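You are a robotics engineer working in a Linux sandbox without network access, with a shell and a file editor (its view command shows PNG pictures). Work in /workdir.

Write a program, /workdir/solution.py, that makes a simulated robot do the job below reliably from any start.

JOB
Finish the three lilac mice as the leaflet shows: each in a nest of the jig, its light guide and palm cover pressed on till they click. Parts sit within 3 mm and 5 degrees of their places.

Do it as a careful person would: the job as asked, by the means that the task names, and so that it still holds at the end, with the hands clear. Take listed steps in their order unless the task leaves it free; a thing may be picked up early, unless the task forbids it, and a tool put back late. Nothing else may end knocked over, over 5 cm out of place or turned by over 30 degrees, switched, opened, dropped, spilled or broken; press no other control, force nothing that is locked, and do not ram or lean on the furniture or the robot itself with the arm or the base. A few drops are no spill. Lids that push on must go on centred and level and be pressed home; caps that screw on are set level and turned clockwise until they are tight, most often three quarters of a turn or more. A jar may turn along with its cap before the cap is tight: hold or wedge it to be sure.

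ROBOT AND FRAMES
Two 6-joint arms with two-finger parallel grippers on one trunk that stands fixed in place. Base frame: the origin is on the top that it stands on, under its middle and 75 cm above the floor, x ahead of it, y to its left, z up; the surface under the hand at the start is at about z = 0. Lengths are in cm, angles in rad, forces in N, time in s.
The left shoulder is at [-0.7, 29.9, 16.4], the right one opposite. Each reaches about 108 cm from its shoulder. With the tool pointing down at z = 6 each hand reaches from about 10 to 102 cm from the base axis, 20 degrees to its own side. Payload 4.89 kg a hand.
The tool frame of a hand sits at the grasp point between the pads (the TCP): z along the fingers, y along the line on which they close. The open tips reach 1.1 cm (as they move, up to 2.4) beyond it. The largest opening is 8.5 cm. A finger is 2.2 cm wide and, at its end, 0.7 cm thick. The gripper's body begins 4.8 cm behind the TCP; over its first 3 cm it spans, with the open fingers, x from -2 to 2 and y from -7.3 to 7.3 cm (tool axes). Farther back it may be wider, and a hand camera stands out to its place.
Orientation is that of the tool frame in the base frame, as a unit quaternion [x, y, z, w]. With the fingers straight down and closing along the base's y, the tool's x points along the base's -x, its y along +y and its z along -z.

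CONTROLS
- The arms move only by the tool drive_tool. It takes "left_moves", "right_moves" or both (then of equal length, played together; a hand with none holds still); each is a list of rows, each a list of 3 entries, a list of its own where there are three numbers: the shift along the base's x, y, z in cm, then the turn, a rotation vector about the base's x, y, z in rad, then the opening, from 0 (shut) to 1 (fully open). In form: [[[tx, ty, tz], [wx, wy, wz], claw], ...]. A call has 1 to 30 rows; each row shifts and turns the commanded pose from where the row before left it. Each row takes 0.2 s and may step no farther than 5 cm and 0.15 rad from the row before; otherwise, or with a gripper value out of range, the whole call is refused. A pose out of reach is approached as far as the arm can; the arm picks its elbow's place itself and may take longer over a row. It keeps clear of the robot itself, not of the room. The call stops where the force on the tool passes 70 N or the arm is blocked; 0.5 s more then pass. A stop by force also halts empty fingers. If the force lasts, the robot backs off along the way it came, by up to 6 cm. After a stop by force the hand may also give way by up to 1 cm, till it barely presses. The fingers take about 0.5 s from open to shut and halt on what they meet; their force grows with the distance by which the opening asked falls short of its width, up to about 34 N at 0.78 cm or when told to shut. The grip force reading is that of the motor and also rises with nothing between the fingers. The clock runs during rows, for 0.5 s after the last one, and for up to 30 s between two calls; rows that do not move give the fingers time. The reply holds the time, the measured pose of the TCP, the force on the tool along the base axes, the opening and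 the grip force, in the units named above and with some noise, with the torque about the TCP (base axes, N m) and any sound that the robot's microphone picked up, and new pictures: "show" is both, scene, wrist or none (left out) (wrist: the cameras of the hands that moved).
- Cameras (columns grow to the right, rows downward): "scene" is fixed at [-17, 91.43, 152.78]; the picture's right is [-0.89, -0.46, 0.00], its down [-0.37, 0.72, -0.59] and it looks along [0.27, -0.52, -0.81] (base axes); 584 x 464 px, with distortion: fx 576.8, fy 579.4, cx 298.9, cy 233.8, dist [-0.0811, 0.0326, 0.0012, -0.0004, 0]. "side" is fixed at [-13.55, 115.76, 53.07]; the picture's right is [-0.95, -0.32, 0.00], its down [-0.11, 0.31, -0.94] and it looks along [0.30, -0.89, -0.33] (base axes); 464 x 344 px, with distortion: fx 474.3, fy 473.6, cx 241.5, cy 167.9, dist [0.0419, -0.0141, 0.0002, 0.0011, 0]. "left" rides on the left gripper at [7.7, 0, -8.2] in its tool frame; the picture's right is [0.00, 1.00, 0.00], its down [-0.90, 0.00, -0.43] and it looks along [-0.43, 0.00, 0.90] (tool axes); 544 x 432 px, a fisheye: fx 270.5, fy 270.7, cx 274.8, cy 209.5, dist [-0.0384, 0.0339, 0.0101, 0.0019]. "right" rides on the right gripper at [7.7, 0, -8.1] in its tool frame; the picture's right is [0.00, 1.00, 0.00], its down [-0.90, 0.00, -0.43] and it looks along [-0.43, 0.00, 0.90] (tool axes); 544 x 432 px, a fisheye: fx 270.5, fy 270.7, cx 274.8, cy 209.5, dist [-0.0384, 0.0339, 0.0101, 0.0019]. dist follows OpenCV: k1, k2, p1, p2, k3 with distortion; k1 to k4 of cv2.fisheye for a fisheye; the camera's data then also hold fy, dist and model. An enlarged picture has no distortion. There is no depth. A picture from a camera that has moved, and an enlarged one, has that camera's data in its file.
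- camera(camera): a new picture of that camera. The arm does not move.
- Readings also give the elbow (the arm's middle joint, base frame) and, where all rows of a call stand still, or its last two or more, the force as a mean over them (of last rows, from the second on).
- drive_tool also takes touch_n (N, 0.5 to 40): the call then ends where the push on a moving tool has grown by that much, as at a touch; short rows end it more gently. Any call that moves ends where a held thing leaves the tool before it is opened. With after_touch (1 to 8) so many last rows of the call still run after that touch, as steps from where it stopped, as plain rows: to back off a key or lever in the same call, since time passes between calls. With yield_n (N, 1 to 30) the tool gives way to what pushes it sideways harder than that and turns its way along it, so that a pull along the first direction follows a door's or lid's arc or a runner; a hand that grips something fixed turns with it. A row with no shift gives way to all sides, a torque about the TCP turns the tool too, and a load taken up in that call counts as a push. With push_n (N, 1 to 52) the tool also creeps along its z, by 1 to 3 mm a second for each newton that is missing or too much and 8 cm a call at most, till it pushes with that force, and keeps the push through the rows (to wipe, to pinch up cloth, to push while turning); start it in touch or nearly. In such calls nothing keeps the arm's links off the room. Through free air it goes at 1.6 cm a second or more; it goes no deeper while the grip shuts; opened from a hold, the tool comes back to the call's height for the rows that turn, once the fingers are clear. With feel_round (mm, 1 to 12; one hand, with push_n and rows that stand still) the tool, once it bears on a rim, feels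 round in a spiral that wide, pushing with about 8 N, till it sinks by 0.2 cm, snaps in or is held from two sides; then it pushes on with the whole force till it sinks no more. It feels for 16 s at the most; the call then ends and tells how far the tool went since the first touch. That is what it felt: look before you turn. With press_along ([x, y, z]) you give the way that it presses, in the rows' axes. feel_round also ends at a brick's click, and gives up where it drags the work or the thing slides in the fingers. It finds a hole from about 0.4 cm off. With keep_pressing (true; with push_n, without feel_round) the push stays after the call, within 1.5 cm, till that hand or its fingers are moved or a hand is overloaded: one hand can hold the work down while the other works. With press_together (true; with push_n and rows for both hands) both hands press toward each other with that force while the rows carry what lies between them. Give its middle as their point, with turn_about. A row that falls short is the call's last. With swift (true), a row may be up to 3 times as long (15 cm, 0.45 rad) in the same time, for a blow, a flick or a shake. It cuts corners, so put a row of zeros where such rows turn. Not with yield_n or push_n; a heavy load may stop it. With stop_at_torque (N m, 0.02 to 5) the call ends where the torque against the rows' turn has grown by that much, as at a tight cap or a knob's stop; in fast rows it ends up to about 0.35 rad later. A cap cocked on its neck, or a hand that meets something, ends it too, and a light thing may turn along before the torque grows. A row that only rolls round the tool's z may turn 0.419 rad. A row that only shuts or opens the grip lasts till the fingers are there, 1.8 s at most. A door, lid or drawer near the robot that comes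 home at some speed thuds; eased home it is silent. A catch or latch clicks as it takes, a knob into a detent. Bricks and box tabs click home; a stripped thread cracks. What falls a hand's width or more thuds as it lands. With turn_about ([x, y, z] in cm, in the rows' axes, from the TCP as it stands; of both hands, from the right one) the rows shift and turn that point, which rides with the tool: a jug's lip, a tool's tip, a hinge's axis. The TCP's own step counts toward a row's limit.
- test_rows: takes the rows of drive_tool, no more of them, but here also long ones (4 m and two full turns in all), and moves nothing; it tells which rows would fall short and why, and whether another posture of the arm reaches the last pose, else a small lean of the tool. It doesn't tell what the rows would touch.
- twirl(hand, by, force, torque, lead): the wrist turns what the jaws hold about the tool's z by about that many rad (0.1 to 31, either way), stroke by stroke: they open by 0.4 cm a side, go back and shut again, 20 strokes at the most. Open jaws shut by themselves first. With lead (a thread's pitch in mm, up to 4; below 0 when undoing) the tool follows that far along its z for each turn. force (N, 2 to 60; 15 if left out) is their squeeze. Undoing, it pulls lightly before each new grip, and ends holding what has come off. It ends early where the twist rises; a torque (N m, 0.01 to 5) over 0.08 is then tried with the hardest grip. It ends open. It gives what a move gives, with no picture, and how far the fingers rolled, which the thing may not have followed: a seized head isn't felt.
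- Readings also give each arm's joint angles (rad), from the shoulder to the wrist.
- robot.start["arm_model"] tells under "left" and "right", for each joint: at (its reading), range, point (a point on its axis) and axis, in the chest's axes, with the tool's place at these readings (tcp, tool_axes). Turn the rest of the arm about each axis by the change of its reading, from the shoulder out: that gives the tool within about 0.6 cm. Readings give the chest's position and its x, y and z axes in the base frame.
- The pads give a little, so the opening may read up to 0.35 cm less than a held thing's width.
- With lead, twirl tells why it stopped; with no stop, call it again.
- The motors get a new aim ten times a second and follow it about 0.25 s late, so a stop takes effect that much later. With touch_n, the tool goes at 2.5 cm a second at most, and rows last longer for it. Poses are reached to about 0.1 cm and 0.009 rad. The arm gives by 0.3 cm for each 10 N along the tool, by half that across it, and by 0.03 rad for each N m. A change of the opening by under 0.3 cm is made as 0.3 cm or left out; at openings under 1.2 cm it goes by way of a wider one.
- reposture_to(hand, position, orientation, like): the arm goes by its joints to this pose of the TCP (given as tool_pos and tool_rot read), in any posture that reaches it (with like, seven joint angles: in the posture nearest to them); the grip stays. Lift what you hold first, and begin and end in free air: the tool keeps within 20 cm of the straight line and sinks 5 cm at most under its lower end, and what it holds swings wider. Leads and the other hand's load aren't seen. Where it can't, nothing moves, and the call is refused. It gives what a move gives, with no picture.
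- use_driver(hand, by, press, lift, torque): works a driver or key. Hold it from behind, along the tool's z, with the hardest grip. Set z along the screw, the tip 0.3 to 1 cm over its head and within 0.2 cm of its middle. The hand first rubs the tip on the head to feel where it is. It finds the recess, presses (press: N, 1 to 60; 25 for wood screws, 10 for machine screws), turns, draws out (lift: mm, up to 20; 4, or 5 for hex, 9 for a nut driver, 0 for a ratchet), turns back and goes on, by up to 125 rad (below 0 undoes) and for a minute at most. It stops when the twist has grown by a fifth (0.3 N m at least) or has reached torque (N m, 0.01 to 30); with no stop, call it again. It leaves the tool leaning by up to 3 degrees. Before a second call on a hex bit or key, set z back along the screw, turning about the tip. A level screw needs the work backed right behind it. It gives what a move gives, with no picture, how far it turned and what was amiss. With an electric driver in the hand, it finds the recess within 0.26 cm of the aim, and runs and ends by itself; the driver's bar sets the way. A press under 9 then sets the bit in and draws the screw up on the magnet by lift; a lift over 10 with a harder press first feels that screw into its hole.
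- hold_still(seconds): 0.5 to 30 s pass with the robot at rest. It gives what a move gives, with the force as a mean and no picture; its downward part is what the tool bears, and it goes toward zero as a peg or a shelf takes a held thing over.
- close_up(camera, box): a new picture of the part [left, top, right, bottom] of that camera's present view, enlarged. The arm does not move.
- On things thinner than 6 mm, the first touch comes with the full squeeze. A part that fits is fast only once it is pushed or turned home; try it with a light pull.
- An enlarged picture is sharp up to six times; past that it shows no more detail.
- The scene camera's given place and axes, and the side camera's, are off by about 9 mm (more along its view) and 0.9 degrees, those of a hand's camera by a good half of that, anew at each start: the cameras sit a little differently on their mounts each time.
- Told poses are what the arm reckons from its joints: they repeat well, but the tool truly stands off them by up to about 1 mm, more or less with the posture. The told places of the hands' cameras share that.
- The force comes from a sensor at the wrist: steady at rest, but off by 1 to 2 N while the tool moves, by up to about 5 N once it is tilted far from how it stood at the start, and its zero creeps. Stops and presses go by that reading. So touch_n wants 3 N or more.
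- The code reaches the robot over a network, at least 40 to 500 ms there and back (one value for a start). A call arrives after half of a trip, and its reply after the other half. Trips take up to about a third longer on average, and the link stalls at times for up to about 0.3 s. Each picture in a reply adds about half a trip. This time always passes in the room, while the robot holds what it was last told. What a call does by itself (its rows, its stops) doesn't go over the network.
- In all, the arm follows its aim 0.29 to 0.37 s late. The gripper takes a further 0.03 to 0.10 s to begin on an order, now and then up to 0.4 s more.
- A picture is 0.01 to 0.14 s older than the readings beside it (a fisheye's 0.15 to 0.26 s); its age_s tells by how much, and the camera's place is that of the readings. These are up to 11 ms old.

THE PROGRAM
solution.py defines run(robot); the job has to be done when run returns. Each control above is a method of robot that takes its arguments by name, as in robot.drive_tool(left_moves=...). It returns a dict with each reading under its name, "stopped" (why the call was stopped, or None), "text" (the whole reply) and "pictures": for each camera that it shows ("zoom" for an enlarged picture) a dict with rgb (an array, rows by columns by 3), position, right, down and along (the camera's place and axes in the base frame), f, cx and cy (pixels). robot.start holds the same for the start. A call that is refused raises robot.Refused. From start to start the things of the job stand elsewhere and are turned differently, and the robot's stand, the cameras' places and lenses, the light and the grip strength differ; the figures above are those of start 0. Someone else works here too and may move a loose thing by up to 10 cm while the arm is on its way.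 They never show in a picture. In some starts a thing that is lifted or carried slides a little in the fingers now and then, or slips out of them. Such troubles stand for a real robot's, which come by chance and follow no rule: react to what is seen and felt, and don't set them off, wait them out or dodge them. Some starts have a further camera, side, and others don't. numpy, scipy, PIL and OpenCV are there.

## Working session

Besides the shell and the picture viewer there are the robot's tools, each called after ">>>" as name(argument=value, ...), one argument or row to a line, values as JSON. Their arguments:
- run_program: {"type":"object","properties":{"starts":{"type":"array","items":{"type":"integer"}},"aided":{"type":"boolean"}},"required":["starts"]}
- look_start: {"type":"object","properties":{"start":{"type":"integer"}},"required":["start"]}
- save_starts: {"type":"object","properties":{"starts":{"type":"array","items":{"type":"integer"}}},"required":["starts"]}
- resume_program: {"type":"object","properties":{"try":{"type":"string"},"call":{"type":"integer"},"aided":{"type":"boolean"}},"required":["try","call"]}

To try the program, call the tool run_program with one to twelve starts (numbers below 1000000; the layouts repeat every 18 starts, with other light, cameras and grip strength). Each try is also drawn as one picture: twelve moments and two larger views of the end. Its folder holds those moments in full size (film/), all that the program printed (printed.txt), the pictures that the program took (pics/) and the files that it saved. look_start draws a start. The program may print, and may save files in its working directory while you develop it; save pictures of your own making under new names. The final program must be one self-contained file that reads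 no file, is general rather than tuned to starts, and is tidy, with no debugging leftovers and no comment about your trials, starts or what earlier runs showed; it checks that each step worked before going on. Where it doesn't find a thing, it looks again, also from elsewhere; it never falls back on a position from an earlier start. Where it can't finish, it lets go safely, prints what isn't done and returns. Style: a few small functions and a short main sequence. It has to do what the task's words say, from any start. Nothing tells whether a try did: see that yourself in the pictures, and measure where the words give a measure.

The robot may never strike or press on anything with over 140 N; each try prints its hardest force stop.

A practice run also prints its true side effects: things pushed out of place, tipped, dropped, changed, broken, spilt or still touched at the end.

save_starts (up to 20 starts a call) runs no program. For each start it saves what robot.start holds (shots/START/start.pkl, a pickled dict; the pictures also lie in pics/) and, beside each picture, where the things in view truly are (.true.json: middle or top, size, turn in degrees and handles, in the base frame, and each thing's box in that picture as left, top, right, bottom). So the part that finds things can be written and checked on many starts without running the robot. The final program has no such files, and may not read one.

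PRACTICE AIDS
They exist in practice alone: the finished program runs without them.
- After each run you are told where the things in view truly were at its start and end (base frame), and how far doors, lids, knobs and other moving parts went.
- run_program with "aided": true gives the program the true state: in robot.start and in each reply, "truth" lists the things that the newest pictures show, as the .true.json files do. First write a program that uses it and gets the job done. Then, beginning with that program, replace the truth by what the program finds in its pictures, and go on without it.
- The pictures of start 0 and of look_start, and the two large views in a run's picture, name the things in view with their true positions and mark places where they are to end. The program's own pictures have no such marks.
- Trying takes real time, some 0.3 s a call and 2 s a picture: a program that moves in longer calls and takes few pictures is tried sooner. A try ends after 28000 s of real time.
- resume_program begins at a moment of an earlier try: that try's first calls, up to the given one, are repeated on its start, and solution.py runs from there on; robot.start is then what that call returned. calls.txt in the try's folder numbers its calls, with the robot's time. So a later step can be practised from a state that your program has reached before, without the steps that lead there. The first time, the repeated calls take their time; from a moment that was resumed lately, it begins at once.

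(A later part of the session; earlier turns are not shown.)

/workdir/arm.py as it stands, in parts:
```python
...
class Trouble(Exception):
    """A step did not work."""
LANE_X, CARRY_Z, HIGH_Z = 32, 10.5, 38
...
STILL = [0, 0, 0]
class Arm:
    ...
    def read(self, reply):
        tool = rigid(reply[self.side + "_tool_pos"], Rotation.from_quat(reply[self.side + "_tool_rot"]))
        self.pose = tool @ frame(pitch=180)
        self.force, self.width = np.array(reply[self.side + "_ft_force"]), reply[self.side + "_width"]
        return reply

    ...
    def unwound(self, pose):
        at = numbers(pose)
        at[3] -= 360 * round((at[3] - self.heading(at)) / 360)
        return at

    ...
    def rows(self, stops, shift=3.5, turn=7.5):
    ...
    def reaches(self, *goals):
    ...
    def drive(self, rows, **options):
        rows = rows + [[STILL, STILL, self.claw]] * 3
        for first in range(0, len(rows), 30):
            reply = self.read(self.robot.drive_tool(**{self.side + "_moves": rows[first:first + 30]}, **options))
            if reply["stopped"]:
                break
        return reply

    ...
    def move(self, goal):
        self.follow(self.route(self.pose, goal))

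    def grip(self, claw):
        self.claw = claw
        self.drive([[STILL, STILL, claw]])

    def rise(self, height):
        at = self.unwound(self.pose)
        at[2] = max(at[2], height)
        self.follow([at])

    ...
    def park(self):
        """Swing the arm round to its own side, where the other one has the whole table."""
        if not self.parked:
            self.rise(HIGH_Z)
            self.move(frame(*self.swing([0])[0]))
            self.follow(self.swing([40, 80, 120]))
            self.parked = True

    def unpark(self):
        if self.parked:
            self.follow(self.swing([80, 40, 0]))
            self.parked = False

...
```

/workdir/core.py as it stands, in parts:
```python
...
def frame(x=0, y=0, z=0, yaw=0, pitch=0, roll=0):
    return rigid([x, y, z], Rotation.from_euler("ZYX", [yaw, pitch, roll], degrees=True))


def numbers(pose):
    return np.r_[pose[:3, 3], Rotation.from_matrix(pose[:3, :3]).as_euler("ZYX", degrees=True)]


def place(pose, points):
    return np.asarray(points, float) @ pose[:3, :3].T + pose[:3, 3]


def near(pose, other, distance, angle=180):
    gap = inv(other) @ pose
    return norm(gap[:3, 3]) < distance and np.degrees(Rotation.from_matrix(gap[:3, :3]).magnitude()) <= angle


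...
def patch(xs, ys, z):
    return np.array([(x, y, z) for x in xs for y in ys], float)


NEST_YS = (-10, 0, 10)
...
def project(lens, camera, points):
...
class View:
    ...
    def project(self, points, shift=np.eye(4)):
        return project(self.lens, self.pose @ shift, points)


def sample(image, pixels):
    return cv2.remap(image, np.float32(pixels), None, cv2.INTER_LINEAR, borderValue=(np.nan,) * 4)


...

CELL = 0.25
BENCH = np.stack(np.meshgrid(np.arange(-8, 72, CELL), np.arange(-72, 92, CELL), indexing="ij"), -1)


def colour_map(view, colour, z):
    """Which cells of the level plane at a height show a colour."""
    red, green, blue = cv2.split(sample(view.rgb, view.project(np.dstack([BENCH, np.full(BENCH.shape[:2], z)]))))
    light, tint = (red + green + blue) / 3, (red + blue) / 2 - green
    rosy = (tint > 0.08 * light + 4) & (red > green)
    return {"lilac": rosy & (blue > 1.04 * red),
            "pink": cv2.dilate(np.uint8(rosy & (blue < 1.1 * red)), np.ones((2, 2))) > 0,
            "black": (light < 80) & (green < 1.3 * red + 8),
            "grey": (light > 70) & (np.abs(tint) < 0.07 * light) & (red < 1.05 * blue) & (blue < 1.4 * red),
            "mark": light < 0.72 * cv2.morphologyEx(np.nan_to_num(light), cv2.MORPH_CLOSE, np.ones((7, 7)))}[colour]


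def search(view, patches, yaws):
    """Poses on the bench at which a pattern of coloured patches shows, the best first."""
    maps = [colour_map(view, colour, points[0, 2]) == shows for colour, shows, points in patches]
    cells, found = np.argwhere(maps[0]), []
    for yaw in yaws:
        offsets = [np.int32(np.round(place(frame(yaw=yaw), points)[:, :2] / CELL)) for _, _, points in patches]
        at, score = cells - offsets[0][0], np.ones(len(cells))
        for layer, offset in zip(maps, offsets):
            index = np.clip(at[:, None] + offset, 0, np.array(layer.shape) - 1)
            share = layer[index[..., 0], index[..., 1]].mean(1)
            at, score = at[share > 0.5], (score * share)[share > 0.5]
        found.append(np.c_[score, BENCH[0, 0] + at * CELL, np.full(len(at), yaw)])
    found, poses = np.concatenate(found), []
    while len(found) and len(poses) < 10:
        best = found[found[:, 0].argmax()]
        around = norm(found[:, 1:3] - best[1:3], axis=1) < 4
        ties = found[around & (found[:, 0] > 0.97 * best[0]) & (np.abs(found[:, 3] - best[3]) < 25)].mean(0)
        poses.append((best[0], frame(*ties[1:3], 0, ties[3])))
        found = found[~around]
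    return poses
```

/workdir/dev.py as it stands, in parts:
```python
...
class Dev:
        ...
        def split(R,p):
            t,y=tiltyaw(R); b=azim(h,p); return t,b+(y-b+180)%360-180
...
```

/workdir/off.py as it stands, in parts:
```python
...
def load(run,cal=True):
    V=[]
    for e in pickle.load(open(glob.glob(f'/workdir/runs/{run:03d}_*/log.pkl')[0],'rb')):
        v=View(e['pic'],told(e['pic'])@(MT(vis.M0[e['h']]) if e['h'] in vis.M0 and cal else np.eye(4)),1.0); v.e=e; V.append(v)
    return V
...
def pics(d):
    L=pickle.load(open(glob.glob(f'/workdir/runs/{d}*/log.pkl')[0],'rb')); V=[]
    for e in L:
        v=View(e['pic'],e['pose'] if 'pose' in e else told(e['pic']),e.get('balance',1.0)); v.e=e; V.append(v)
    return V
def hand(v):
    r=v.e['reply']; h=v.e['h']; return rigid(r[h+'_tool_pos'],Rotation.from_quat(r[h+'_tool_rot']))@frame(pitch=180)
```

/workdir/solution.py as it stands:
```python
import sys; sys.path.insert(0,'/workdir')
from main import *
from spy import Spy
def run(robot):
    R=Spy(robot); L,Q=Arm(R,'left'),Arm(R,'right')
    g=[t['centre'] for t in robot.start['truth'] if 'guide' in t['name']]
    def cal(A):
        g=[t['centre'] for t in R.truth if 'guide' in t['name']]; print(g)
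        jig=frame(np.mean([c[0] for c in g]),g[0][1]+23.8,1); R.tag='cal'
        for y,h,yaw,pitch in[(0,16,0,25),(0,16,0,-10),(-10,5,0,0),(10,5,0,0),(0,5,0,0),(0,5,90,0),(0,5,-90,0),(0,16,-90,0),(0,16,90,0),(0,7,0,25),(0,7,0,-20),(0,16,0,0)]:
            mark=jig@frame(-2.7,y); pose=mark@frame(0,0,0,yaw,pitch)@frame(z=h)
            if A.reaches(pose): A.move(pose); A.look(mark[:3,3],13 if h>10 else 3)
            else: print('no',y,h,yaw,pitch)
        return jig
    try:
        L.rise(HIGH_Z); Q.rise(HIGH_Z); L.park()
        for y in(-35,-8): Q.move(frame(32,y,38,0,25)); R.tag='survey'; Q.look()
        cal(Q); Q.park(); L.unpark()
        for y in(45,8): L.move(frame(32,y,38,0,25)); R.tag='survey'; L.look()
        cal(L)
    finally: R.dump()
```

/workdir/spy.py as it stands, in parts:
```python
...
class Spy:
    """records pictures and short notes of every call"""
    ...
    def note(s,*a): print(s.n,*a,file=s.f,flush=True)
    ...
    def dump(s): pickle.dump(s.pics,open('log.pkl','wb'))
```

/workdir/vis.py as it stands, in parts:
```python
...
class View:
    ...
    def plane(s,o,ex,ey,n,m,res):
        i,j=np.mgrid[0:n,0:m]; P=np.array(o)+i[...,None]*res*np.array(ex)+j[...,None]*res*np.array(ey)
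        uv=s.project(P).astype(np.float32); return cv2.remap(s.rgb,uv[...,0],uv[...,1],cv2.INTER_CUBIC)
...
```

View /workdir/v/a.png

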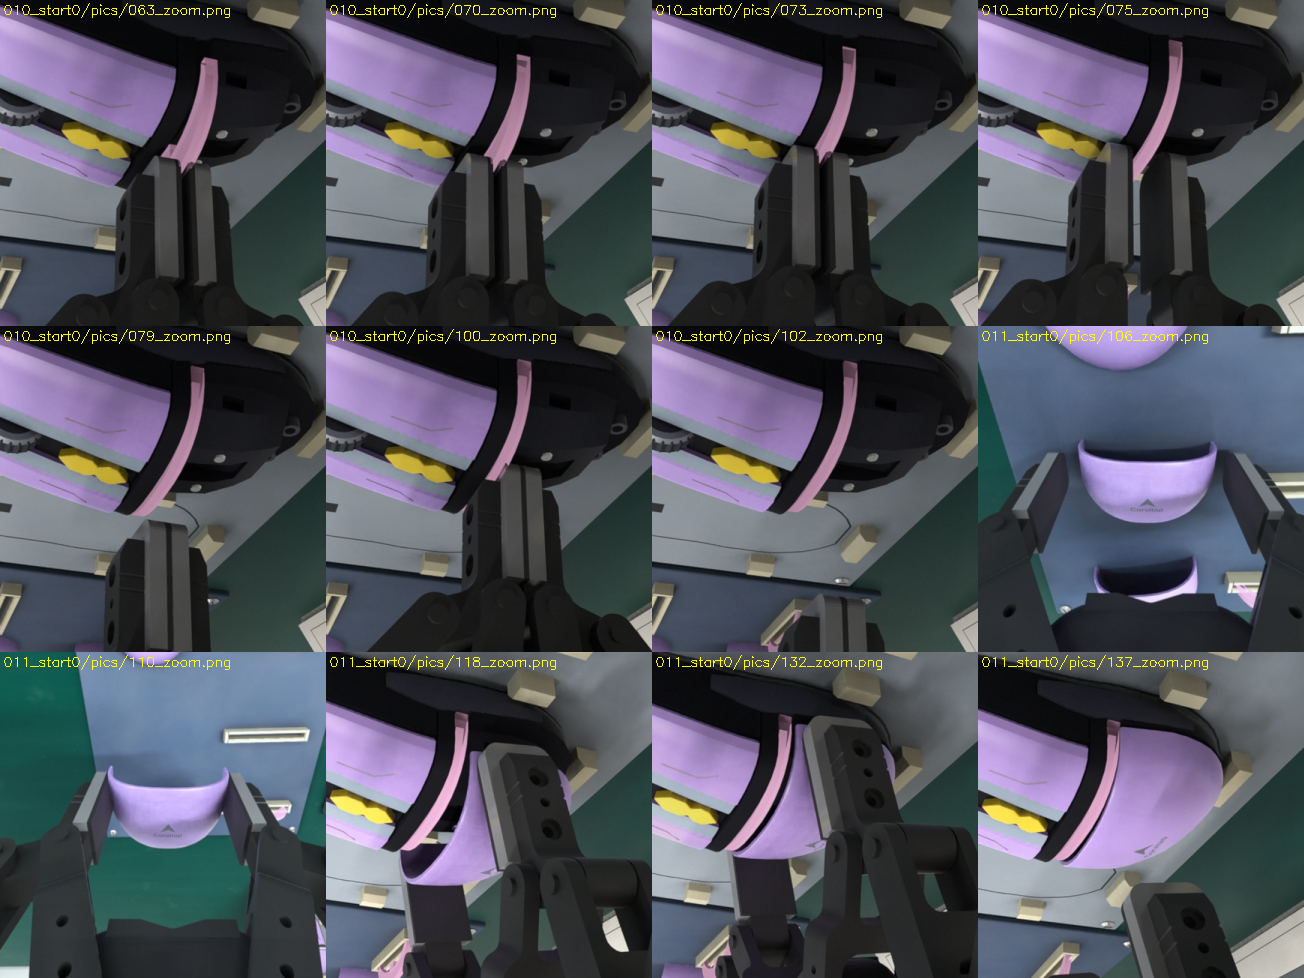

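View /workdir/v/b.png

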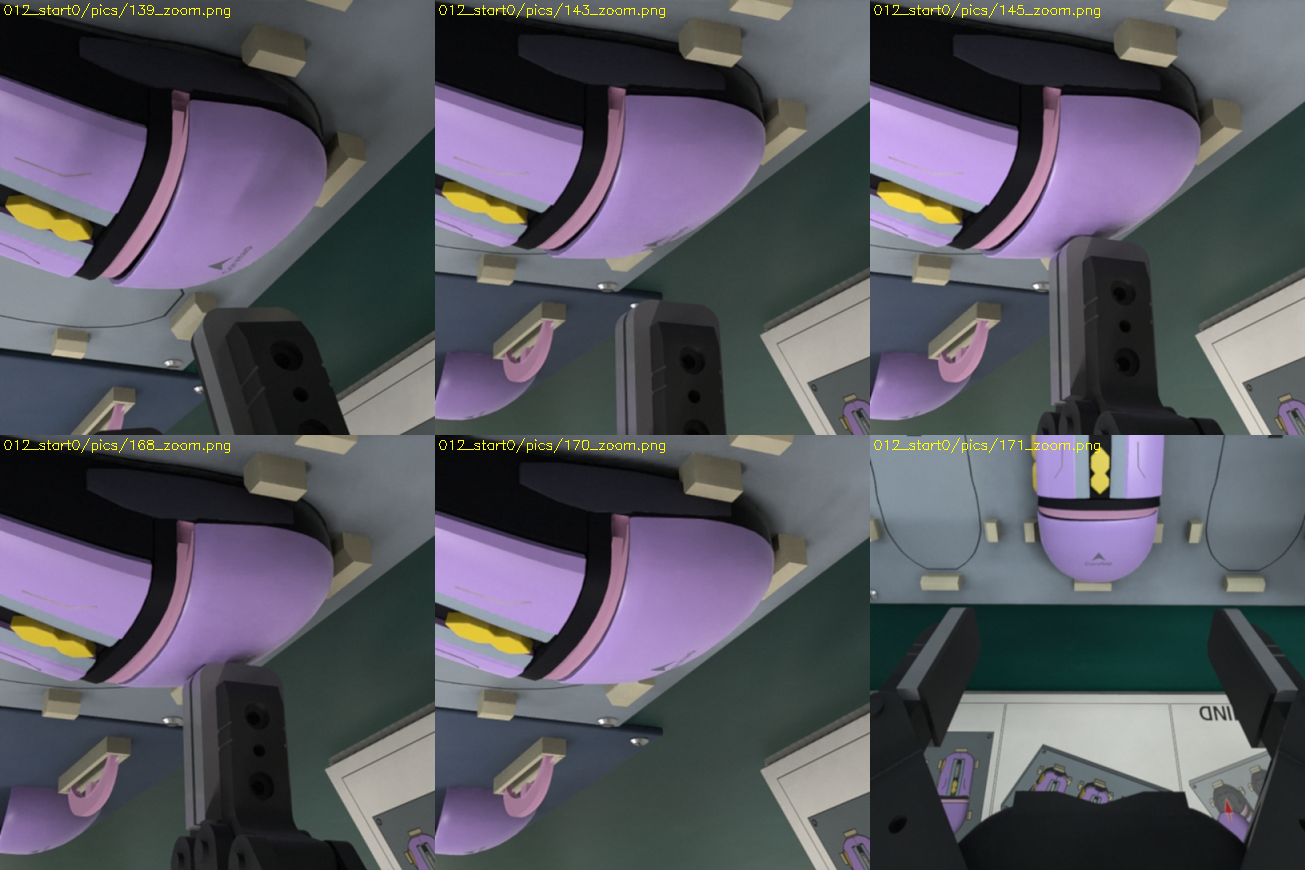

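```bash
cd /workdir && cat runs/010_start0/solution.py; cut -c1-150 runs/010_start0/printed.txt | head -50; cut -c1-150 runs/011_start0/printed.txt | head -12; python3 -c "
import pickle,numpy as np
m=pickle.load(open('mice.pkl','rb')); t=pickle.load(open('tray.pkl','rb'))
for l in range(18):
    g=t[l][1][0] if l!=15 else (18.8,-28.8,0)
    print(l,'jig',round(g[0]+8.2),round(g[1]+23.8),[tuple(round(x) for x in a) for a in m[l]])
"
```

```text
import sys; sys.path.insert(0,'/workdir')
from dev import *
def run(robot):
    d=Dev(robot); h='right'; d.claw[h]=0; N=np.array([39,-10,5])
    def look(): d.zoom_at('left',N,9); print('   ',tr(d,'guide',N),tr(d,'lilac mouse',N))
    T=Rz(90)@DOWN
    d.go(h,[39.05,-10.07,6.7+.95],T); brief(d.last,h); look()
    for k in range(5):
        brief(rel(d,h,[-.1,0,0],still=2),h,'side')
    look()
    r=rel(d,h,[0,0,-1],10,touch_n=5); brief(r,h,'down'); look()
    r=d.grip(h,.12); brief(r,h,'open'); look()
    rel(d,h,[0,0,1.5]); d.grip(h,0); look(); d.go(h,[39.2,-10.07,7.8])
    r=rel(d,h,[0,0,-1],10,touch_n=4); brief(r,h,'touch')
    for k in range(15):
        r=rel(d,h,[0,0,-.1]); brief(r,h,'press')
        if r['right_ft_force'][2]>40: break
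    look(); rel(d,h,[0,0,5],2); look()
    d.dump()
 t 85.2 p [39.09, -10.03, 7.62] F [-0.2, 0.1, 0.4] T [-0.01, -0.03, 0.02] w 0.35 g 29.7 | None | 
    ([39.0, -10.0, 4.4], -90.0, 1) ([37.6, -10.0, 2.9], -92.0, 0)
side t 87.3 p [38.97, -10.05, 7.62] F [-0.1, 0.5, 0.2] T [-0.07, -0.01, 0.0] w 0.35 g 29.4 | None | 
side t 88.9 p [38.92, -9.97, 7.6] F [0.2, 0.2, 0.2] T [-0.02, 0.02, -0.01] w 0.35 g 29.9 | None | 
side t 90.5 p [38.87, -10.02, 7.61] F [-0.1, 0.5, 0.3] T [-0.05, -0.03, 0.0] w 0.35 g 29.4 | None | 
side t 92.1 p [38.7, -9.99, 7.59] F [0.6, 0.6, -0.1] T [-0.07, 0.06, 0.01] w 0.35 g 29.2 | None | 
side t 93.7 p [38.65, -10.03, 7.6] F [2.5, 0.8, 0.2] T [-0.09, -0.03, 0.03] w 0.35 g 29.6 | None | 
    ([38.6, -10.0, 4.4], -90.0, 0) ([37.6, -10.0, 2.9], -90.0, 0)
down t 96.5 p [38.67, -10.04, 7.3] F [0.1, -0.2, 1.4] T [-0.02, -0.03, 0.02] w 0.35 g 30.0 | stopped in row 7 (ri | stopped in row 7 (right hand): the
    ([38.6, -10.0, 4.1], -90.0, 0) ([37.6, -10.0, 2.9], -90.0, 0)
open t 98.5 p [38.66, -10.03, 7.3] F [0.0, 0.3, 0.3] T [-0.03, -0.02, 0.01] w 1.01 g 0.2 | None | 
    ([38.6, -10.0, 3.9], -90.0, 0) ([37.6, -10.0, 2.9], -90.0, 0)
    ([38.6, -10.0, 3.9], -90.0, 0) ([37.6, -10.0, 2.9], -90.0, 0)
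touch t 105.7 p [39.23, -10.03, 7.5] F [0.1, 0.6, 1.8] T [-0.07, 0.0, 0.02] w 0.0 g 27.7 | stopped in row 7 (ri | stopped in row 7 (right hand): the f
press t 106.9 p [39.23, -10.03, 7.48] F [-0.1, 0.2, 3.1] T [-0.04, -0.01, 0.02] w 0.0 g 27.0 | None | 
press t 108.1 p [39.24, -10.02, 7.45] F [-0.6, 0.2, 5.4] T [-0.06, -0.02, 0.02] w 0.0 g 27.7 | None | 
press t 109.3 p [39.29, -10.01, 7.43] F [-0.8, -0.1, 7.6] T [-0.05, 0.01, 0.02] w 0.0 g 26.7 | None | 
press t 110.5 p [39.28, -10.01, 7.4] F [0.3, 0.1, 9.8] T [0.02, 0.05, 0.02] w 0.0 g 27.8 | None | 
press t 111.8 p [39.3, -10.0, 7.39] F [-1.8, -0.9, 10.8] T [-0.04, 0.07, 0.02] w 0.0 g 27.0 | None | 
press t 113.0 p [39.27, -10.02, 7.37] F [-0.9, -0.4, 12.8] T [-0.03, 0.04, 0.02] w 0.0 g 27.1 | None | 
press t 114.2 p [39.27, -10.02, 7.34] F [-1.3, -0.3, 15.1] T [-0.06, 0.03, 0.04] w 0.0 g 26.8 | None | 
press t 115.4 p [39.29, -10.02, 7.29] F [-1.4, -0.5, 16.6] T [-0.03, 0.1, 0.03] w 0.0 g 27.2 | None | 
press t 116.7 p [39.34, -9.98, 7.23] F [-1.8, -0.8, 17.2] T [0.05, 0.06, 0.03] w 0.0 g 26.9 | None | 
press t 117.9 p [39.41, -10.01, 6.84] F [4.1, -1.0, 9.5] T [-0.06, -0.06, 0.04] w 0.0 g 27.0 | None | heard: snap
press t 119.1 p [39.41, -10.01, 6.84] F [3.7, -1.1, 12.6] T [-0.13, 0.0, 0.03] w 0.0 g 27.2 | None | 
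press t 120.3 p [39.42, -10.01, 6.83] F [3.3, -1.8, 15.1] T [-0.09, 0.04, 0.05] w 0.0 g 27.2 | None | 
press t 121.5 p [39.42, -10.0, 6.83] F [2.2, -2.1, 17.9] T [-0.11, 0.0, 0.05] w 0.0 g 27.4 | None | 
press t 122.8 p [39.43, -10.0, 6.83] F [2.2, -2.4, 20.6] T [-0.13, 0.13, 0.05] w 0.0 g 26.9 | None | 
press t 123.9 p [39.44, -10.0, 6.83] F [1.1, -3.0, 23.5] T [-0.11, 0.1, 0.05] w 0.0 g 27.1 | None | 
    ([38.6, -9.9, 3.8], -90.0, 0) ([37.6, -9.9, 2.9], -90.0, 0)
    ([38.6, -9.9, 3.8], -90.0, 0) ([37.6, -9.9, 2.9], -90.0, 0)
grip t 133.6 p [35.59, -42.7, 2.44] F [0.0, 0.4, 4.1] T [-0.04, 0.01, 0.04] w 5.77 g 31.7 | None | 
([36.7, -42.7, 1.6], -92.0, 9)
([36.7, -42.7, 11.5], -92.0, 9)
[40.37608242 -9.97154258  4.36581101]
    ([41.5, -10.2, 4.8], -90.0, 2) ([37.6, -9.9, 2.9], -90.0, 0)
down t 144.4 p [40.48, -10.25, 5.41] F [1.3, -3.3, 0.0] T [0.23, 0.13, -0.05] w 6.51 g 33.9 | stopped in row 6 (ri | stopped in row 6 (right hand): th
    ([41.5, -10.2, 4.5], -91.0, 1) ([37.6, -9.9, 2.9], -90.0, 0)
press t 146.1 p [40.5, -10.17, 5.37] F [1.5, -5.6, 1.2] T [0.45, 0.12, -0.1] w 6.51 g 33.7 | None | 
press t 147.3 p [40.55, -10.15, 5.31] F [0.4, -5.4, 2.2] T [0.49, 0.04, -0.03] w 6.51 g 34.1 | None | 
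press t 148.5 p [40.53, -10.16, 5.26] F [0.6, -5.2, 2.7] T [0.52, 0.03, -0.04] w 6.51 g 33.4 | None | 
press t 149.7 p [40.5, -10.16, 5.13] F [0.5, -5.0, 3.2] T [0.52, 0.01, -0.03] w 6.51 g 34.0 | None | 
press t 150.9 p [40.48, -10.2, 4.99] F [0.5, -5.4, 3.2] T [0.57, 0.01, -0.05] w 6.51 g 33.3 | None | 
0 jig 37 -10 [(24, 35, -94), (27, 18, 68), (42, 19, 71)]
1 jig 32 -5 [(18, 32, 156), (32, 17, 28), (38, 37, -94)]
2 jig 37 0 [(14, 1, 62), (30, 35, 21), (50, 48, -116)]
3 jig 32 -5 [(21, 16, 36), (24, 30, 4), (44, 42, -1)]
4 jig 37 0 [(14, 4, 119), (30, 33, -17), (38, 48, -53)]
5 jig 32 0 [(24, 20, -169), (30, 38, 6), (48, 22, 13)]
6 jig 37 -10 [(21, 11, 20), (22, 37, -57), (44, 16, -135)]
7 jig 32 -5 [(23, 40, -174), (27, 21, -146), (54, 22, 109)]
8 jig 32 25 [(10, 25, 43), (15, 73, 43), (33, 62, 8)]
9 jig 37 -10 [(22, 14, 132), (37, 25, -119), (45, 41, 179)]
10 jig 37 -10 [(14, 10, -9), (22, 36, -133), (43, 18, 179)]
11 jig 37 -10 [(33, 24, 178), (42, 12, 8), (54, 33, -63)]
12 jig 37 -10 [(34, 25, 10), (42, 39, 18), (45, 12, 9)]
13 jig 27 5 [(5, 18, 178), (22, 43, -10), (30, 55, 15)]
14 jig 32 -5 [(11, 0, -76), (23, 37, 55), (41, 21, 125)]
15 jig 27 -5 [(14, 27, -176), (34, 19, -22), (40, 39, -68)]
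16 jig 37 0 [(14, 1, -121), (38, 27, -111), (40, 49, 37)]
17 jig 32 -5 [(13, -9, 83), (14, 26, 164), (35, 46, 156)]
```

```bash
cd /workdir && python3 - <<'EOF'
s=open('core.py').read()
i=s.index('CELL = 0.25')
s=s[:i]+'''CELL = 0.25


def colour_map(view, colour, grid, z):
    """Which cells of the level plane at a height show a colour."""
    red, green, blue = cv2.split(sample(view.rgb, view.project(np.dstack([grid, np.full(grid.shape[:2], z)]))))
    light, tint = (red + green + blue) / 3, (red + blue) / 2 - green
    rosy = (tint > 0.08 * light + 4) & (red > green)
    return {"lilac": rosy & (blue > 1.04 * red),
            "pink": cv2.dilate(np.uint8(rosy & (blue < 1.1 * red)), np.ones((2, 2))) > 0,
            "black": (light < 80) & (green < 1.3 * red + 8),
            "grey": (light > 70) & (np.abs(tint) < 0.07 * light) & (red < 1.05 * blue) & (blue < 1.4 * red),
            "mark": light < 0.72 * cv2.morphologyEx(np.nan_to_num(light), cv2.MORPH_CLOSE, np.ones((7, 7)))}[colour]


def search(view, kind, centre, span):
    """The poses round a point of the bench at which a kind's coloured patches show, the nearest first."""
    grid = np.stack(np.meshgrid(*[np.arange(c - span, c + span, CELL) for c in centre[:2]], indexing="ij"), -1)
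    maps = [colour_map(view, colour, grid, points[0, 2]) == shows for colour, shows, points in kind.patches]
    cells, found = np.argwhere(maps[0]), []
    for yaw in kind.yaws:
        offsets = [np.int32(np.round(place(frame(yaw=yaw), points)[:, :2] / CELL)) for _, _, points in kind.patches]
        at, score = cells - offsets[0][0], np.ones(len(cells))
        for layer, offset in zip(maps, offsets):
            index = np.clip(at[:, None] + offset, 0, len(grid) - 1)
            share = layer[index[..., 0], index[..., 1]].mean(1)
            at, score = at[share > 0.5], (score * share)[share > 0.5]
        found.append(np.c_[score, grid[0, 0] + at * CELL, np.full(len(at), yaw)][score > kind.score])
    found, poses = np.concatenate(found), []
    while len(found):
        best = found[found[:, 0].argmax()]
        around = norm(found[:, 1:3] - best[1:3], axis=1) < 4
        ties = found[around & (found[:, 0] > 0.97 * best[0]) & (np.abs(found[:, 3] - best[3]) < 25)].mean(0)
        poses.append(frame(*ties[1:3], 0, ties[3]) @ kind.rest)
        found = found[~around]
    return sorted(poses, key=lambda pose: norm(pose[:2, 3] - centre[:2]))


# ---------------------------------------------------------------- the kinds of things

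def grips(x, z, tilt, reach, yaws=(0, 180)):
    """Hand poses that put the middle of the fingertips at a point of a thing's middle plane."""
    return [frame(x, 0, z, 0, tilt) @ frame(0, 0, reach, yaw) for yaw in yaws]


def cover_grips(*tilts):
    return [frame(pitch=9) @ grip for tilt in tilts
            for grip in grips(-1.2, -0.95 + 1.1 * np.sin(np.radians(abs(tilt))), tilt, 1.85)]


JIG = SimpleNamespace(
    name="jig", edges=jig_edges, rest=frame(z=1), radius=15, yaws=range(-20, 21, 2), score=0.6, match=0.4, nudges=[],
    patches=[("mark", True, patch([-2.8, -3.6, -2], NEST_YS, 1)), ("grey", True, patch([0, 3, 5], NEST_YS, 1)),
             ("grey", True, patch([-8.5, 8.5], range(-14, 15, 4), 1)), ("grey", False, patch([-11, 11], range(-14, 15, 4), 1))])
MOUSE = SimpleNamespace(
    name="mouse", edges=mouse_edges, rest=frame(), radius=8, yaws=range(0, 360, 8), score=0.4, match=0.45,
    nudges=[frame(y=.7), frame(y=-.7)],
    patches=[("lilac", True, patch([-2, -.5, -1.2, -3, -4, -4.8], [-2.1, 2.1], 3)),
             ("black", True, patch([1.2, 2, 3, 4], [-1.8, 0, 1.8], 2.6)),
             ("lilac", False, patch([-4.5, -3.5, -2.5, -1.5, -.5], [-.5, .5], 3.1)),
             ("lilac", False, np.r_[patch([-5, -3, -1], [-4.2, 4.2], 2.3), patch([-7.3], [-2, 0, 2], 2.3)])],
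    grips=[grips(1.8, .95, 0, 1.75),
           grips(1.3, 1.1, 20, 1.75) + grips(2.15, 1, -20, 1.75) + grips(2.65, 1.1, -35, 1.75, [180])],
    open=8.5, shut=0, width=(6.2, 6.9), slide=[.5, .1, .3, 2, 6, 2], seat=frame(.65))
GUIDE = SimpleNamespace(
    name="light guide", edges=guide_edges, rest=frame(z=1.6), radius=5, yaws=range(-90, 90, 6), score=0.7, match=0.5, nudges=[],
    patches=[("pink", True, patch([0], [0, -.8, .8, -1.6, 1.6, -2.2, 2.2], 2.3)),
             ("pink", False, np.r_[patch([-1.8, 1.8], [-2, 0, 2], 2.3), patch([0], [-4.2, 4.2], 2.3)]),
             ("lilac", False, patch([-1, 1], [-2, 0, 2], 2.3))],
    grips=[grips(0, .7, 0, 2.4, (90, -90))],
    open=2.2, shut=0, width=(.15, .6), slide=[.05, .3, .1, 1, 1, 4], seat=frame(1.07, 0, 2.77), button=(1.3, 0, 4.05))
COVER = SimpleNamespace(
    name="palm cover", edges=cover_edges, rest=frame(z=1.6, pitch=-9), radius=5, yaws=range(0, 360, 15), score=0.7, match=0.6,
    nudges=[frame(yaw=40), frame(yaw=-40)],
    patches=[("lilac", True, patch([0, -1.6, -.8, .8, 1.5], [0, -.6, .6], 2.2)),
             ("lilac", True, patch([-1.8, -.8, .2], [-2.4, 2.4], 1.8)),
             ("lilac", False, np.r_[patch([-3.4], [-2, 0, 2], 1.6), patch([-1.5, .5], [-4.1, 4.1], 1.6),
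                                    patch([2.6], [-2.7, 2.7], 1.6), patch([3.4], [0], 1.6)])],
    grips=[cover_grips(0, 10)],
    open=7.5, shut=6.1, width=(5.9, 6.8), slide=[.3, .1, .3, 2, 6, 2], seat=frame(3.82, 0, 2.37), button=(3.5, 0, 3.95))
'''
open('core.py','w').write(s)
s=open('arm.py').read()
s=s.replace('''    def grip(self, claw):
        self.claw = claw
        self.drive([[STILL, STILL, claw]])
''','''    def settle(self, goal):
        for _ in range(3):
            self.move(goal)
            if near(self.pose, goal, 0.035):
                break

    def shift(self, by):
        return self.drive([[list(by), STILL, self.claw]])

    def touches(self, goal, force):
        """Go slowly to a pose; tell whether something was in the way."""
        return bool(self.drive(self.rows([self.unwound(goal)], 0.3), touch_n=force)["stopped"])

    def grip(self, opening):
        self.claw = min(1.0, opening / 8.5)
        self.shift(STILL)
''')
open('arm.py','w').write(s)
EOF
cat > steps.py <<'EOF'


# ---------------------------------------------------------------- finding things

LYING, NESTED = [1, 1, .3, 10, 1, 1], [.3, .3, .1, 3, .5, .5]
SURVEY_YS = (-35, -8, 20, 45)


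def measure(arm, kind, guess, slack, nudges=()):
    """The pose of a thing near a guess, from a close-up; None if it is not there."""
    view = arm.look(guess[:3, 3], kind.radius)
    fits = [fit([view], kind.edges, guess @ nudge, slack) for nudge in (frame(), *nudges)]
    best = max(fits, key=lambda result: result.match)
    return best.pose if best.match > kind.match else None


def locate(arm, kind, centre, wanted=lambda pose: True):
    """Find the nearest wanted thing of a kind, looking from one place after another."""
    for y in sorted(SURVEY_YS, key=lambda y: abs(y - centre[1])):
        outlook = frame(LANE_X, y, HIGH_Z, 0, 25)
        if not arm.reaches(outlook):
            continue
        arm.move(outlook)
        view = arm.look(np.array([LANE_X, y, 0]), 22) if kind is GUIDE else arm.look()
        for guess in list(filter(wanted, search(view, kind, centre, 60)))[:4]:
            pose = measure(arm, kind, guess, LYING, kind.nudges)
            if pose is not None:
                return pose
    raise Trouble(f"no {kind.name} was found")


def calibrate(arm, jig):
    """Fit the camera's mount, and the jig's pose as this arm reckons it, to pictures of the nests' marks."""
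    views = []
    for y, height, yaw, pitch in [(0, 16, 0, 25), (0, 16, 0, -10), (-10, 5, 0, 0), (10, 5, 0, 0), (0, 5, 90, 0), (0, 5, -90, 0)]:
        mark = jig @ frame(-2.8, y)
        outlook = mark @ frame(0, 0, 0, yaw, pitch) @ frame(z=height)
        if arm.reaches(outlook):
            arm.move(outlook)
            views.append(arm.look(mark[:3, 3], 13 if height > 10 else 3))
    for _ in range(2):
        result = fit(views, jig_edges, jig, [1, 1, .15, 3, .2, .2], 1.2, [.6] * 6)
        jig, arm.mount = result.pose, arm.mount @ result.shift
        for view in views:
            view.pose = view.pose @ result.shift
    if result.match < 0.3:
        raise Trouble("the jig's marks could not be measured")
    arm.jig = jig


class Bench:
    """The two arms, of which one works while the other is parked."""

    def __init__(self, robot):
        self.arm, self.spare = Arm(robot, "right"), Arm(robot, "left")

    def swap(self):
        self.arm.park()
        self.arm, self.spare = self.spare, self.arm
        self.arm.unpark()

    def set_up(self):
        self.arm.rise(HIGH_Z)
        self.spare.park()
        calibrate(self.arm, locate(self.arm, JIG, np.array([LANE_X, 0])))
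        self.swap()
        calibrate(self.arm, self.spare.jig)

    def nest(self, y):
        return self.arm.jig @ frame(y=y) @ MOUSE.seat

    def loose(self, pose):
        return (np.abs(place(inv(self.arm.jig), pose[:3, 3])[:2]) > (9.5, 16)).any()


# ---------------------------------------------------------------- handling things

def choose_grip(bench, kind, pose, goal):
    """A grip with which the working arm, or else the other, reaches both a thing and its goal."""
    for tier in kind.grips:
        for swap in (False, True):
            if swap:
                bench.swap()
            for grip in sorted(tier, key=lambda grip: place(pose @ grip, [-8, 0, 0])[0] > pose[0, 3] + 3):
                if bench.arm.reaches(pose @ grip @ frame(z=7), pose @ grip, goal @ grip):
                    return grip
    raise Trouble(f"the {kind.name} is out of reach")


def pick_up(arm, kind, pose, grip):
    """Take hold of a thing and lift it; returns its pose in the hand."""
    arm.grip(kind.open)
    arm.move(pose @ grip @ frame(z=7))
    for back in (3.5, 0):
        pose = measure(arm, kind, pose, LYING)
        if pose is None:
            raise Trouble(f"the {kind.name} is no longer there")
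        arm.move(pose @ grip @ frame(z=back or 3.5))
    if arm.touches(pose @ grip, 6):
        raise Trouble(f"something is in the way at the {kind.name}")
    arm.settle(pose @ grip)
    arm.grip(kind.shut)
    if not kind.width[0] < arm.width < kind.width[1]:
        raise Trouble(f"the {kind.name} was not gripped")
    held = inv(arm.pose) @ pose
    arm.rise(CARRY_Z)
    return held


def check_hold(arm, kind, held):
    pose = measure(arm, kind, arm.pose @ held, kind.slide) if arm.width > kind.width[0] else None
    if pose is None:
        raise Trouble(f"the {kind.name} has slipped")
    return inv(arm.pose) @ pose


def release(arm, opening):
    arm.grip(opening)
    arm.move(arm.pose @ frame(z=5))


def nested_mouse(arm, guess):
    mouse = measure(arm, MOUSE, guess, NESTED)
    if mouse is None or not near(mouse, guess, 0.45, 5):
        raise Trouble("the mouse does not sit in its nest")
    return mouse


def nest_mouse(bench, y):
    pose = locate(bench.arm, MOUSE, bench.arm.jig[:2, 3] + (0, 30), bench.loose)
    grip = choose_grip(bench, MOUSE, pose, bench.nest(y))
    arm, nest = bench.arm, bench.nest(y)
    held = pick_up(arm, MOUSE, pose, grip)
    arm.move(frame(z=6) @ nest @ inv(held))
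    arm.move(frame(z=2) @ nest @ inv(held))
    held = check_hold(arm, MOUSE, held)
    arm.settle(frame(z=1.2) @ nest @ inv(held))
    arm.touches(frame(z=-.4) @ nest @ inv(held), 5)
    release(arm, 7.8)
    nested_mouse(arm, nest)


def lay_guide(arm, mouse, held):
    """Bring the guide up against the wall of its groove, and lower it along that."""
    arm.settle(mouse @ frame(.25, 0, .8) @ GUIDE.seat @ inv(held))
    forward, free = -mouse[:3, 0], arm.force
    for _ in range(8):
        arm.shift(0.08 * forward)
        if (free - arm.force) @ forward > 1.2:
            break
    arm.touches(frame(z=-.7) @ arm.pose, 5)
    release(arm, 1.0)


def lay_cover(arm, mouse, held):
    arm.settle(mouse @ frame(.08, 0, 1.2) @ COVER.seat @ inv(held))
    arm.touches(mouse @ frame(0, 0, .3) @ COVER.seat @ inv(held), 5)
    release(arm, 7.5)


def press_home(arm, kind, mouse):
    """Press on a part with shut fingers, harder and harder, till it clicks."""
    yaw = 0 if kind is COVER else 90 * np.sign(numbers(inv(mouse) @ arm.pose)[3])
    contact = mouse @ frame(*kind.button, yaw) @ frame(z=2.4)
    arm.grip(0)
    arm.move(frame(z=3) @ contact)
    arm.settle(frame(z=.6) @ contact)
    free, clicked = arm.force[2], False
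    for _ in range(14):
        clicked = "snap" in arm.shift([0, 0, -.25])["text"]
        if clicked or arm.force[2] - free > 48:
            break
    arm.shift([0, 0, 4])
    if not clicked:
        raise Trouble(f"the {kind.name} did not click")


def fit_part(bench, kind, y):
    pose = locate(bench.arm, kind, bench.arm.jig[:2, 3] + (0, -30), bench.loose)
    grip = choose_grip(bench, kind, pose, bench.nest(y) @ kind.seat)
    arm, nest = bench.arm, bench.nest(y)
    held = pick_up(arm, kind, pose, grip)
    arm.move(frame(z=5) @ nest @ kind.seat @ inv(held))
    arm.move(frame(z=2.5) @ nest @ kind.seat @ inv(held))
    mouse = nested_mouse(arm, nest)
    held = check_hold(arm, kind, held)
    (lay_guide if kind is GUIDE else lay_cover)(arm, mouse, held)
    mouse = nested_mouse(arm, mouse)
    measure(arm, kind, mouse @ kind.seat, NESTED)
    press_home(arm, kind, mouse)
    measure(arm, kind, mouse @ kind.seat, NESTED)


def run(robot):
    bench = Bench(robot)
    bench.set_up()
    for y in NEST_YS:
        nest_mouse(bench, y)
    for kind in (GUIDE, COVER):
        for y in NEST_YS:
            fit_part(bench, kind, y)
    bench.arm.rise(HIGH_Z)
EOF
cat > devrun.py <<'EOF'
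"""dev wrapper: logs every measurement against the truth"""
import numpy as np, traceback, pickle, time
import main
from spy import Spy
np.set_printoptions(suppress=True,linewidth=200,precision=2)
KEY={'mouse':'lilac mouse','light guide':'guide','palm cover':'cover'}
def wrap(robot):
    R=Spy(robot); st={}
    look0,fit0,meas0=main.Arm.look,main.fit,main.measure
    def look(a,*x,**k):
        v=look0(a,*x,**k); R.pics[-1].update(pose=v.pose.copy(),balance=a.balance,hand=a.pose.copy()); return v
    def fit(*a,**k):
        r=fit0(*a,**k); st.setdefault('f',[]).append(r); return r
    def measure(arm,kind,guess,*a,**k):
        st['f']=[]; p=meas0(arm,kind,guess,*a,**k); b=max(st['f'],key=lambda r:r.match); n=main.numbers(b.pose)
        R.pics[-1].update(kind=kind.name,guess=guess,fit=b.pose,match=b.match,tag=traceback.extract_stack()[-2].name)
        s=f"M {R.pics[-1]['tag']} {arm.side[0]} {kind.name[-5:]} #{len(R.pics)-1} m={b.match:.2f} {'' if p is not None else 'NONE'} at {n[:4]} d {main.numbers(np.linalg.inv(guess)@b.pose)}"
        T=[t for t in (R.truth or []) if KEY.get(kind.name,'?') in t['name'] and 'size' in t]
        if T:
            c=main.place(b.pose,[0,0,1.9 if kind.name=='mouse' else 0]); t=min(T,key=lambda t:np.linalg.norm(c-t['centre']))
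            s+=f" err {c-t['centre']} {(n[3]-t['yaw']-90+180)%360-180:.1f} tilt {t['tilt']}"
        R.note(s); return p
    main.Arm.look,main.fit,main.measure=look,fit,measure
    return R
def run(robot,f=None):
    R=wrap(robot); t=time.time()
    try: (f or main.run)(R)
    except Exception: s=traceback.format_exc(); R.note(s); print(s[-400:])
    finally: R.dump(); print('calls',R.n,'pics',len(R.pics),'t',R.last['time'],'real',round(time.time()-t))
EOF
cat > solution.py <<'EOF'
import sys; sys.path.insert(0,'/workdir')
from devrun import run
EOF
cat core.py arm.py steps.py > main.py && python3 -c "import main; print(main.numbers(main.COVER.rest@main.COVER.grips[0][0]))"
```

```text
[-1.2  0.   2.5  0.   0.   0. ]
```

>>> run_program(
  starts=[0],
  aided=true,
)

```text
start 0: the program ran to its end; ended at 478 s after 237 calls; force stops 0; side effects: none; picture: runs/019_start0/film.png
truly, at the start (base frame, cm): bare lilac mouse middle [26.8, 18.0, 1.9], turned -22.0 degrees; bare lilac mouse middle [42.2, 19.2, 1.9], turned -19.0 degrees; bare lilac mouse middle [23.6, 35.3, 1.9], turned 176.0 degrees; pink light guide middle [28.8, -33.8, 1.6], turned -90.0 degrees; lilac palm cover middle [28.0, -43.6, 1.6], turned -89.0 degrees; pink light guide middle [37.0, -33.8, 1.6], turned -90.0 degrees; lilac palm cover middle [36.7, -42.6, 1.6], turned -92.0 degrees; pink light guide middle [45.2, -33.8, 1.6], turned -90.0 degrees; lilac palm cover middle [45.7, -42.6, 1.6], turned -82.0 degrees; left mouse button middle [43.1, 16.1, 2.7], turned to -0.0 degrees (shut 0.0, open 1.0); yellow speed button middle [41.9, 18.3, 3.4], slid to -0.0 (shut 0.0, open 0.1); scroll wheel middle [41.1, 16.0, 2.4], turned to -0.0 degrees (shut 0.0, open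 360.0); yellow thumb button middle [44.7, 17.0, 2.2], slid to -0.0 (shut 0.0, open 0.1); leaflet middle [65.3, -10.2, 13.3], turned -90.0 degrees; right mouse button middle [39.6, 17.3, 2.7], turned to -0.0 degrees (shut 0.0, open 1.0); yellow thumb button middle [29.2, 15.7, 2.2], slid to -0.0 (shut 0.0, open 0.1)
truly, at the end (base frame, cm): bare lilac mouse middle [37.6, -10.0, 2.9], turned -90.0 degrees; bare lilac mouse middle [37.6, -20.0, 2.9], turned -90.0 degrees; bare lilac mouse middle [37.7, 0.0, 2.9], turned -90.0 degrees; pink light guide middle [38.7, -10.0, 3.8], turned -90.0 degrees; lilac palm cover middle [28.0, -43.6, 1.6], turned -89.0 degrees; pink light guide middle [38.6, -20.0, 3.8], turned -90.0 degrees; lilac palm cover middle [36.7, -42.6, 1.6], turned -92.0 degrees; pink light guide middle [45.2, -33.8, 1.6], turned -90.0 degrees; lilac palm cover middle [45.7, -42.6, 1.6], turned -82.0 degrees; right mouse button middle [35.1, 1.8, 3.7], turned to -0.0 degrees (shut 0.0, open 1.0); yellow speed button middle [36.8, 0.0, 4.4], slid to -0.0 (shut 0.0, open 0.1); scroll wheel middle [34.3, 0.0, 3.4], turned to -0.0 degrees (shut 0.0, open 360.0); left mouse button middle [35.1, -1.8, 3.7], turned to -0.0 degrees (shut 0.0, open 1.0); yellow thumb button middle [36.5, -3.1, 3.2], slid to -0.0 (shut 0.0, open 0.1); right mouse button middle [35.0, -8.2, 3.7], turned to -0.0 degrees (shut 0.0, open 1.0)
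truly, parts that move: left mouse button turns from 0 (shut) to 1 (open) degrees: -0 at the start, -0 to -0 on the way, -0 at the end; yellow speed button slides from 0 (shut) to 1 (open) mm: -0 at the start, -0 to -0 on the way, -0 at the end; scroll wheel turns from 0 (shut) to 360 (open) degrees: -0 at the start, -0 to -0 on the way, -0 at the end; yellow thumb button slides from 0 (shut) to 1 (open) mm: -0 at the start, -0 to -0 on the way, -0 at the end; right mouse button turns from 0 (shut) to 1 (open) degrees: -0 at the start, -0 to -0 on the way, -0 at the end; right mouse button turns from 0 (shut) to 1 (open) degrees: -0 at the start, -0 to -0 on the way, -0 at the end; right mouse button turns from 0 (shut) to 1 (open) degrees: -0 at the start, -0 to -0 on the way, -0 at the end; scroll wheel turns from 0 (shut) to 360 (open) degrees: -0 at the start, -0 to -0 on the way, -0 at the end
un)(R)
         ~~~~~~~~~~~~~~~^^^
  File "/workdir/main.py", line 605, in run
    fit_part(bench, kind, y)
    ~~~~~~~~^^^^^^^^^^^^^^^^
  File "/workdir/main.py", line 583, in fit_part
    pose = locate(bench.arm, kind, bench.arm.jig[:2, 3] + (0, -30), bench.loose)
  File "/workdir/main.py", line 433, in locate
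    raise Trouble(f"no {kind.name} was found")
main.Trouble: no light guide was found

calls 237 pics 53 t 476.8 real 620
```

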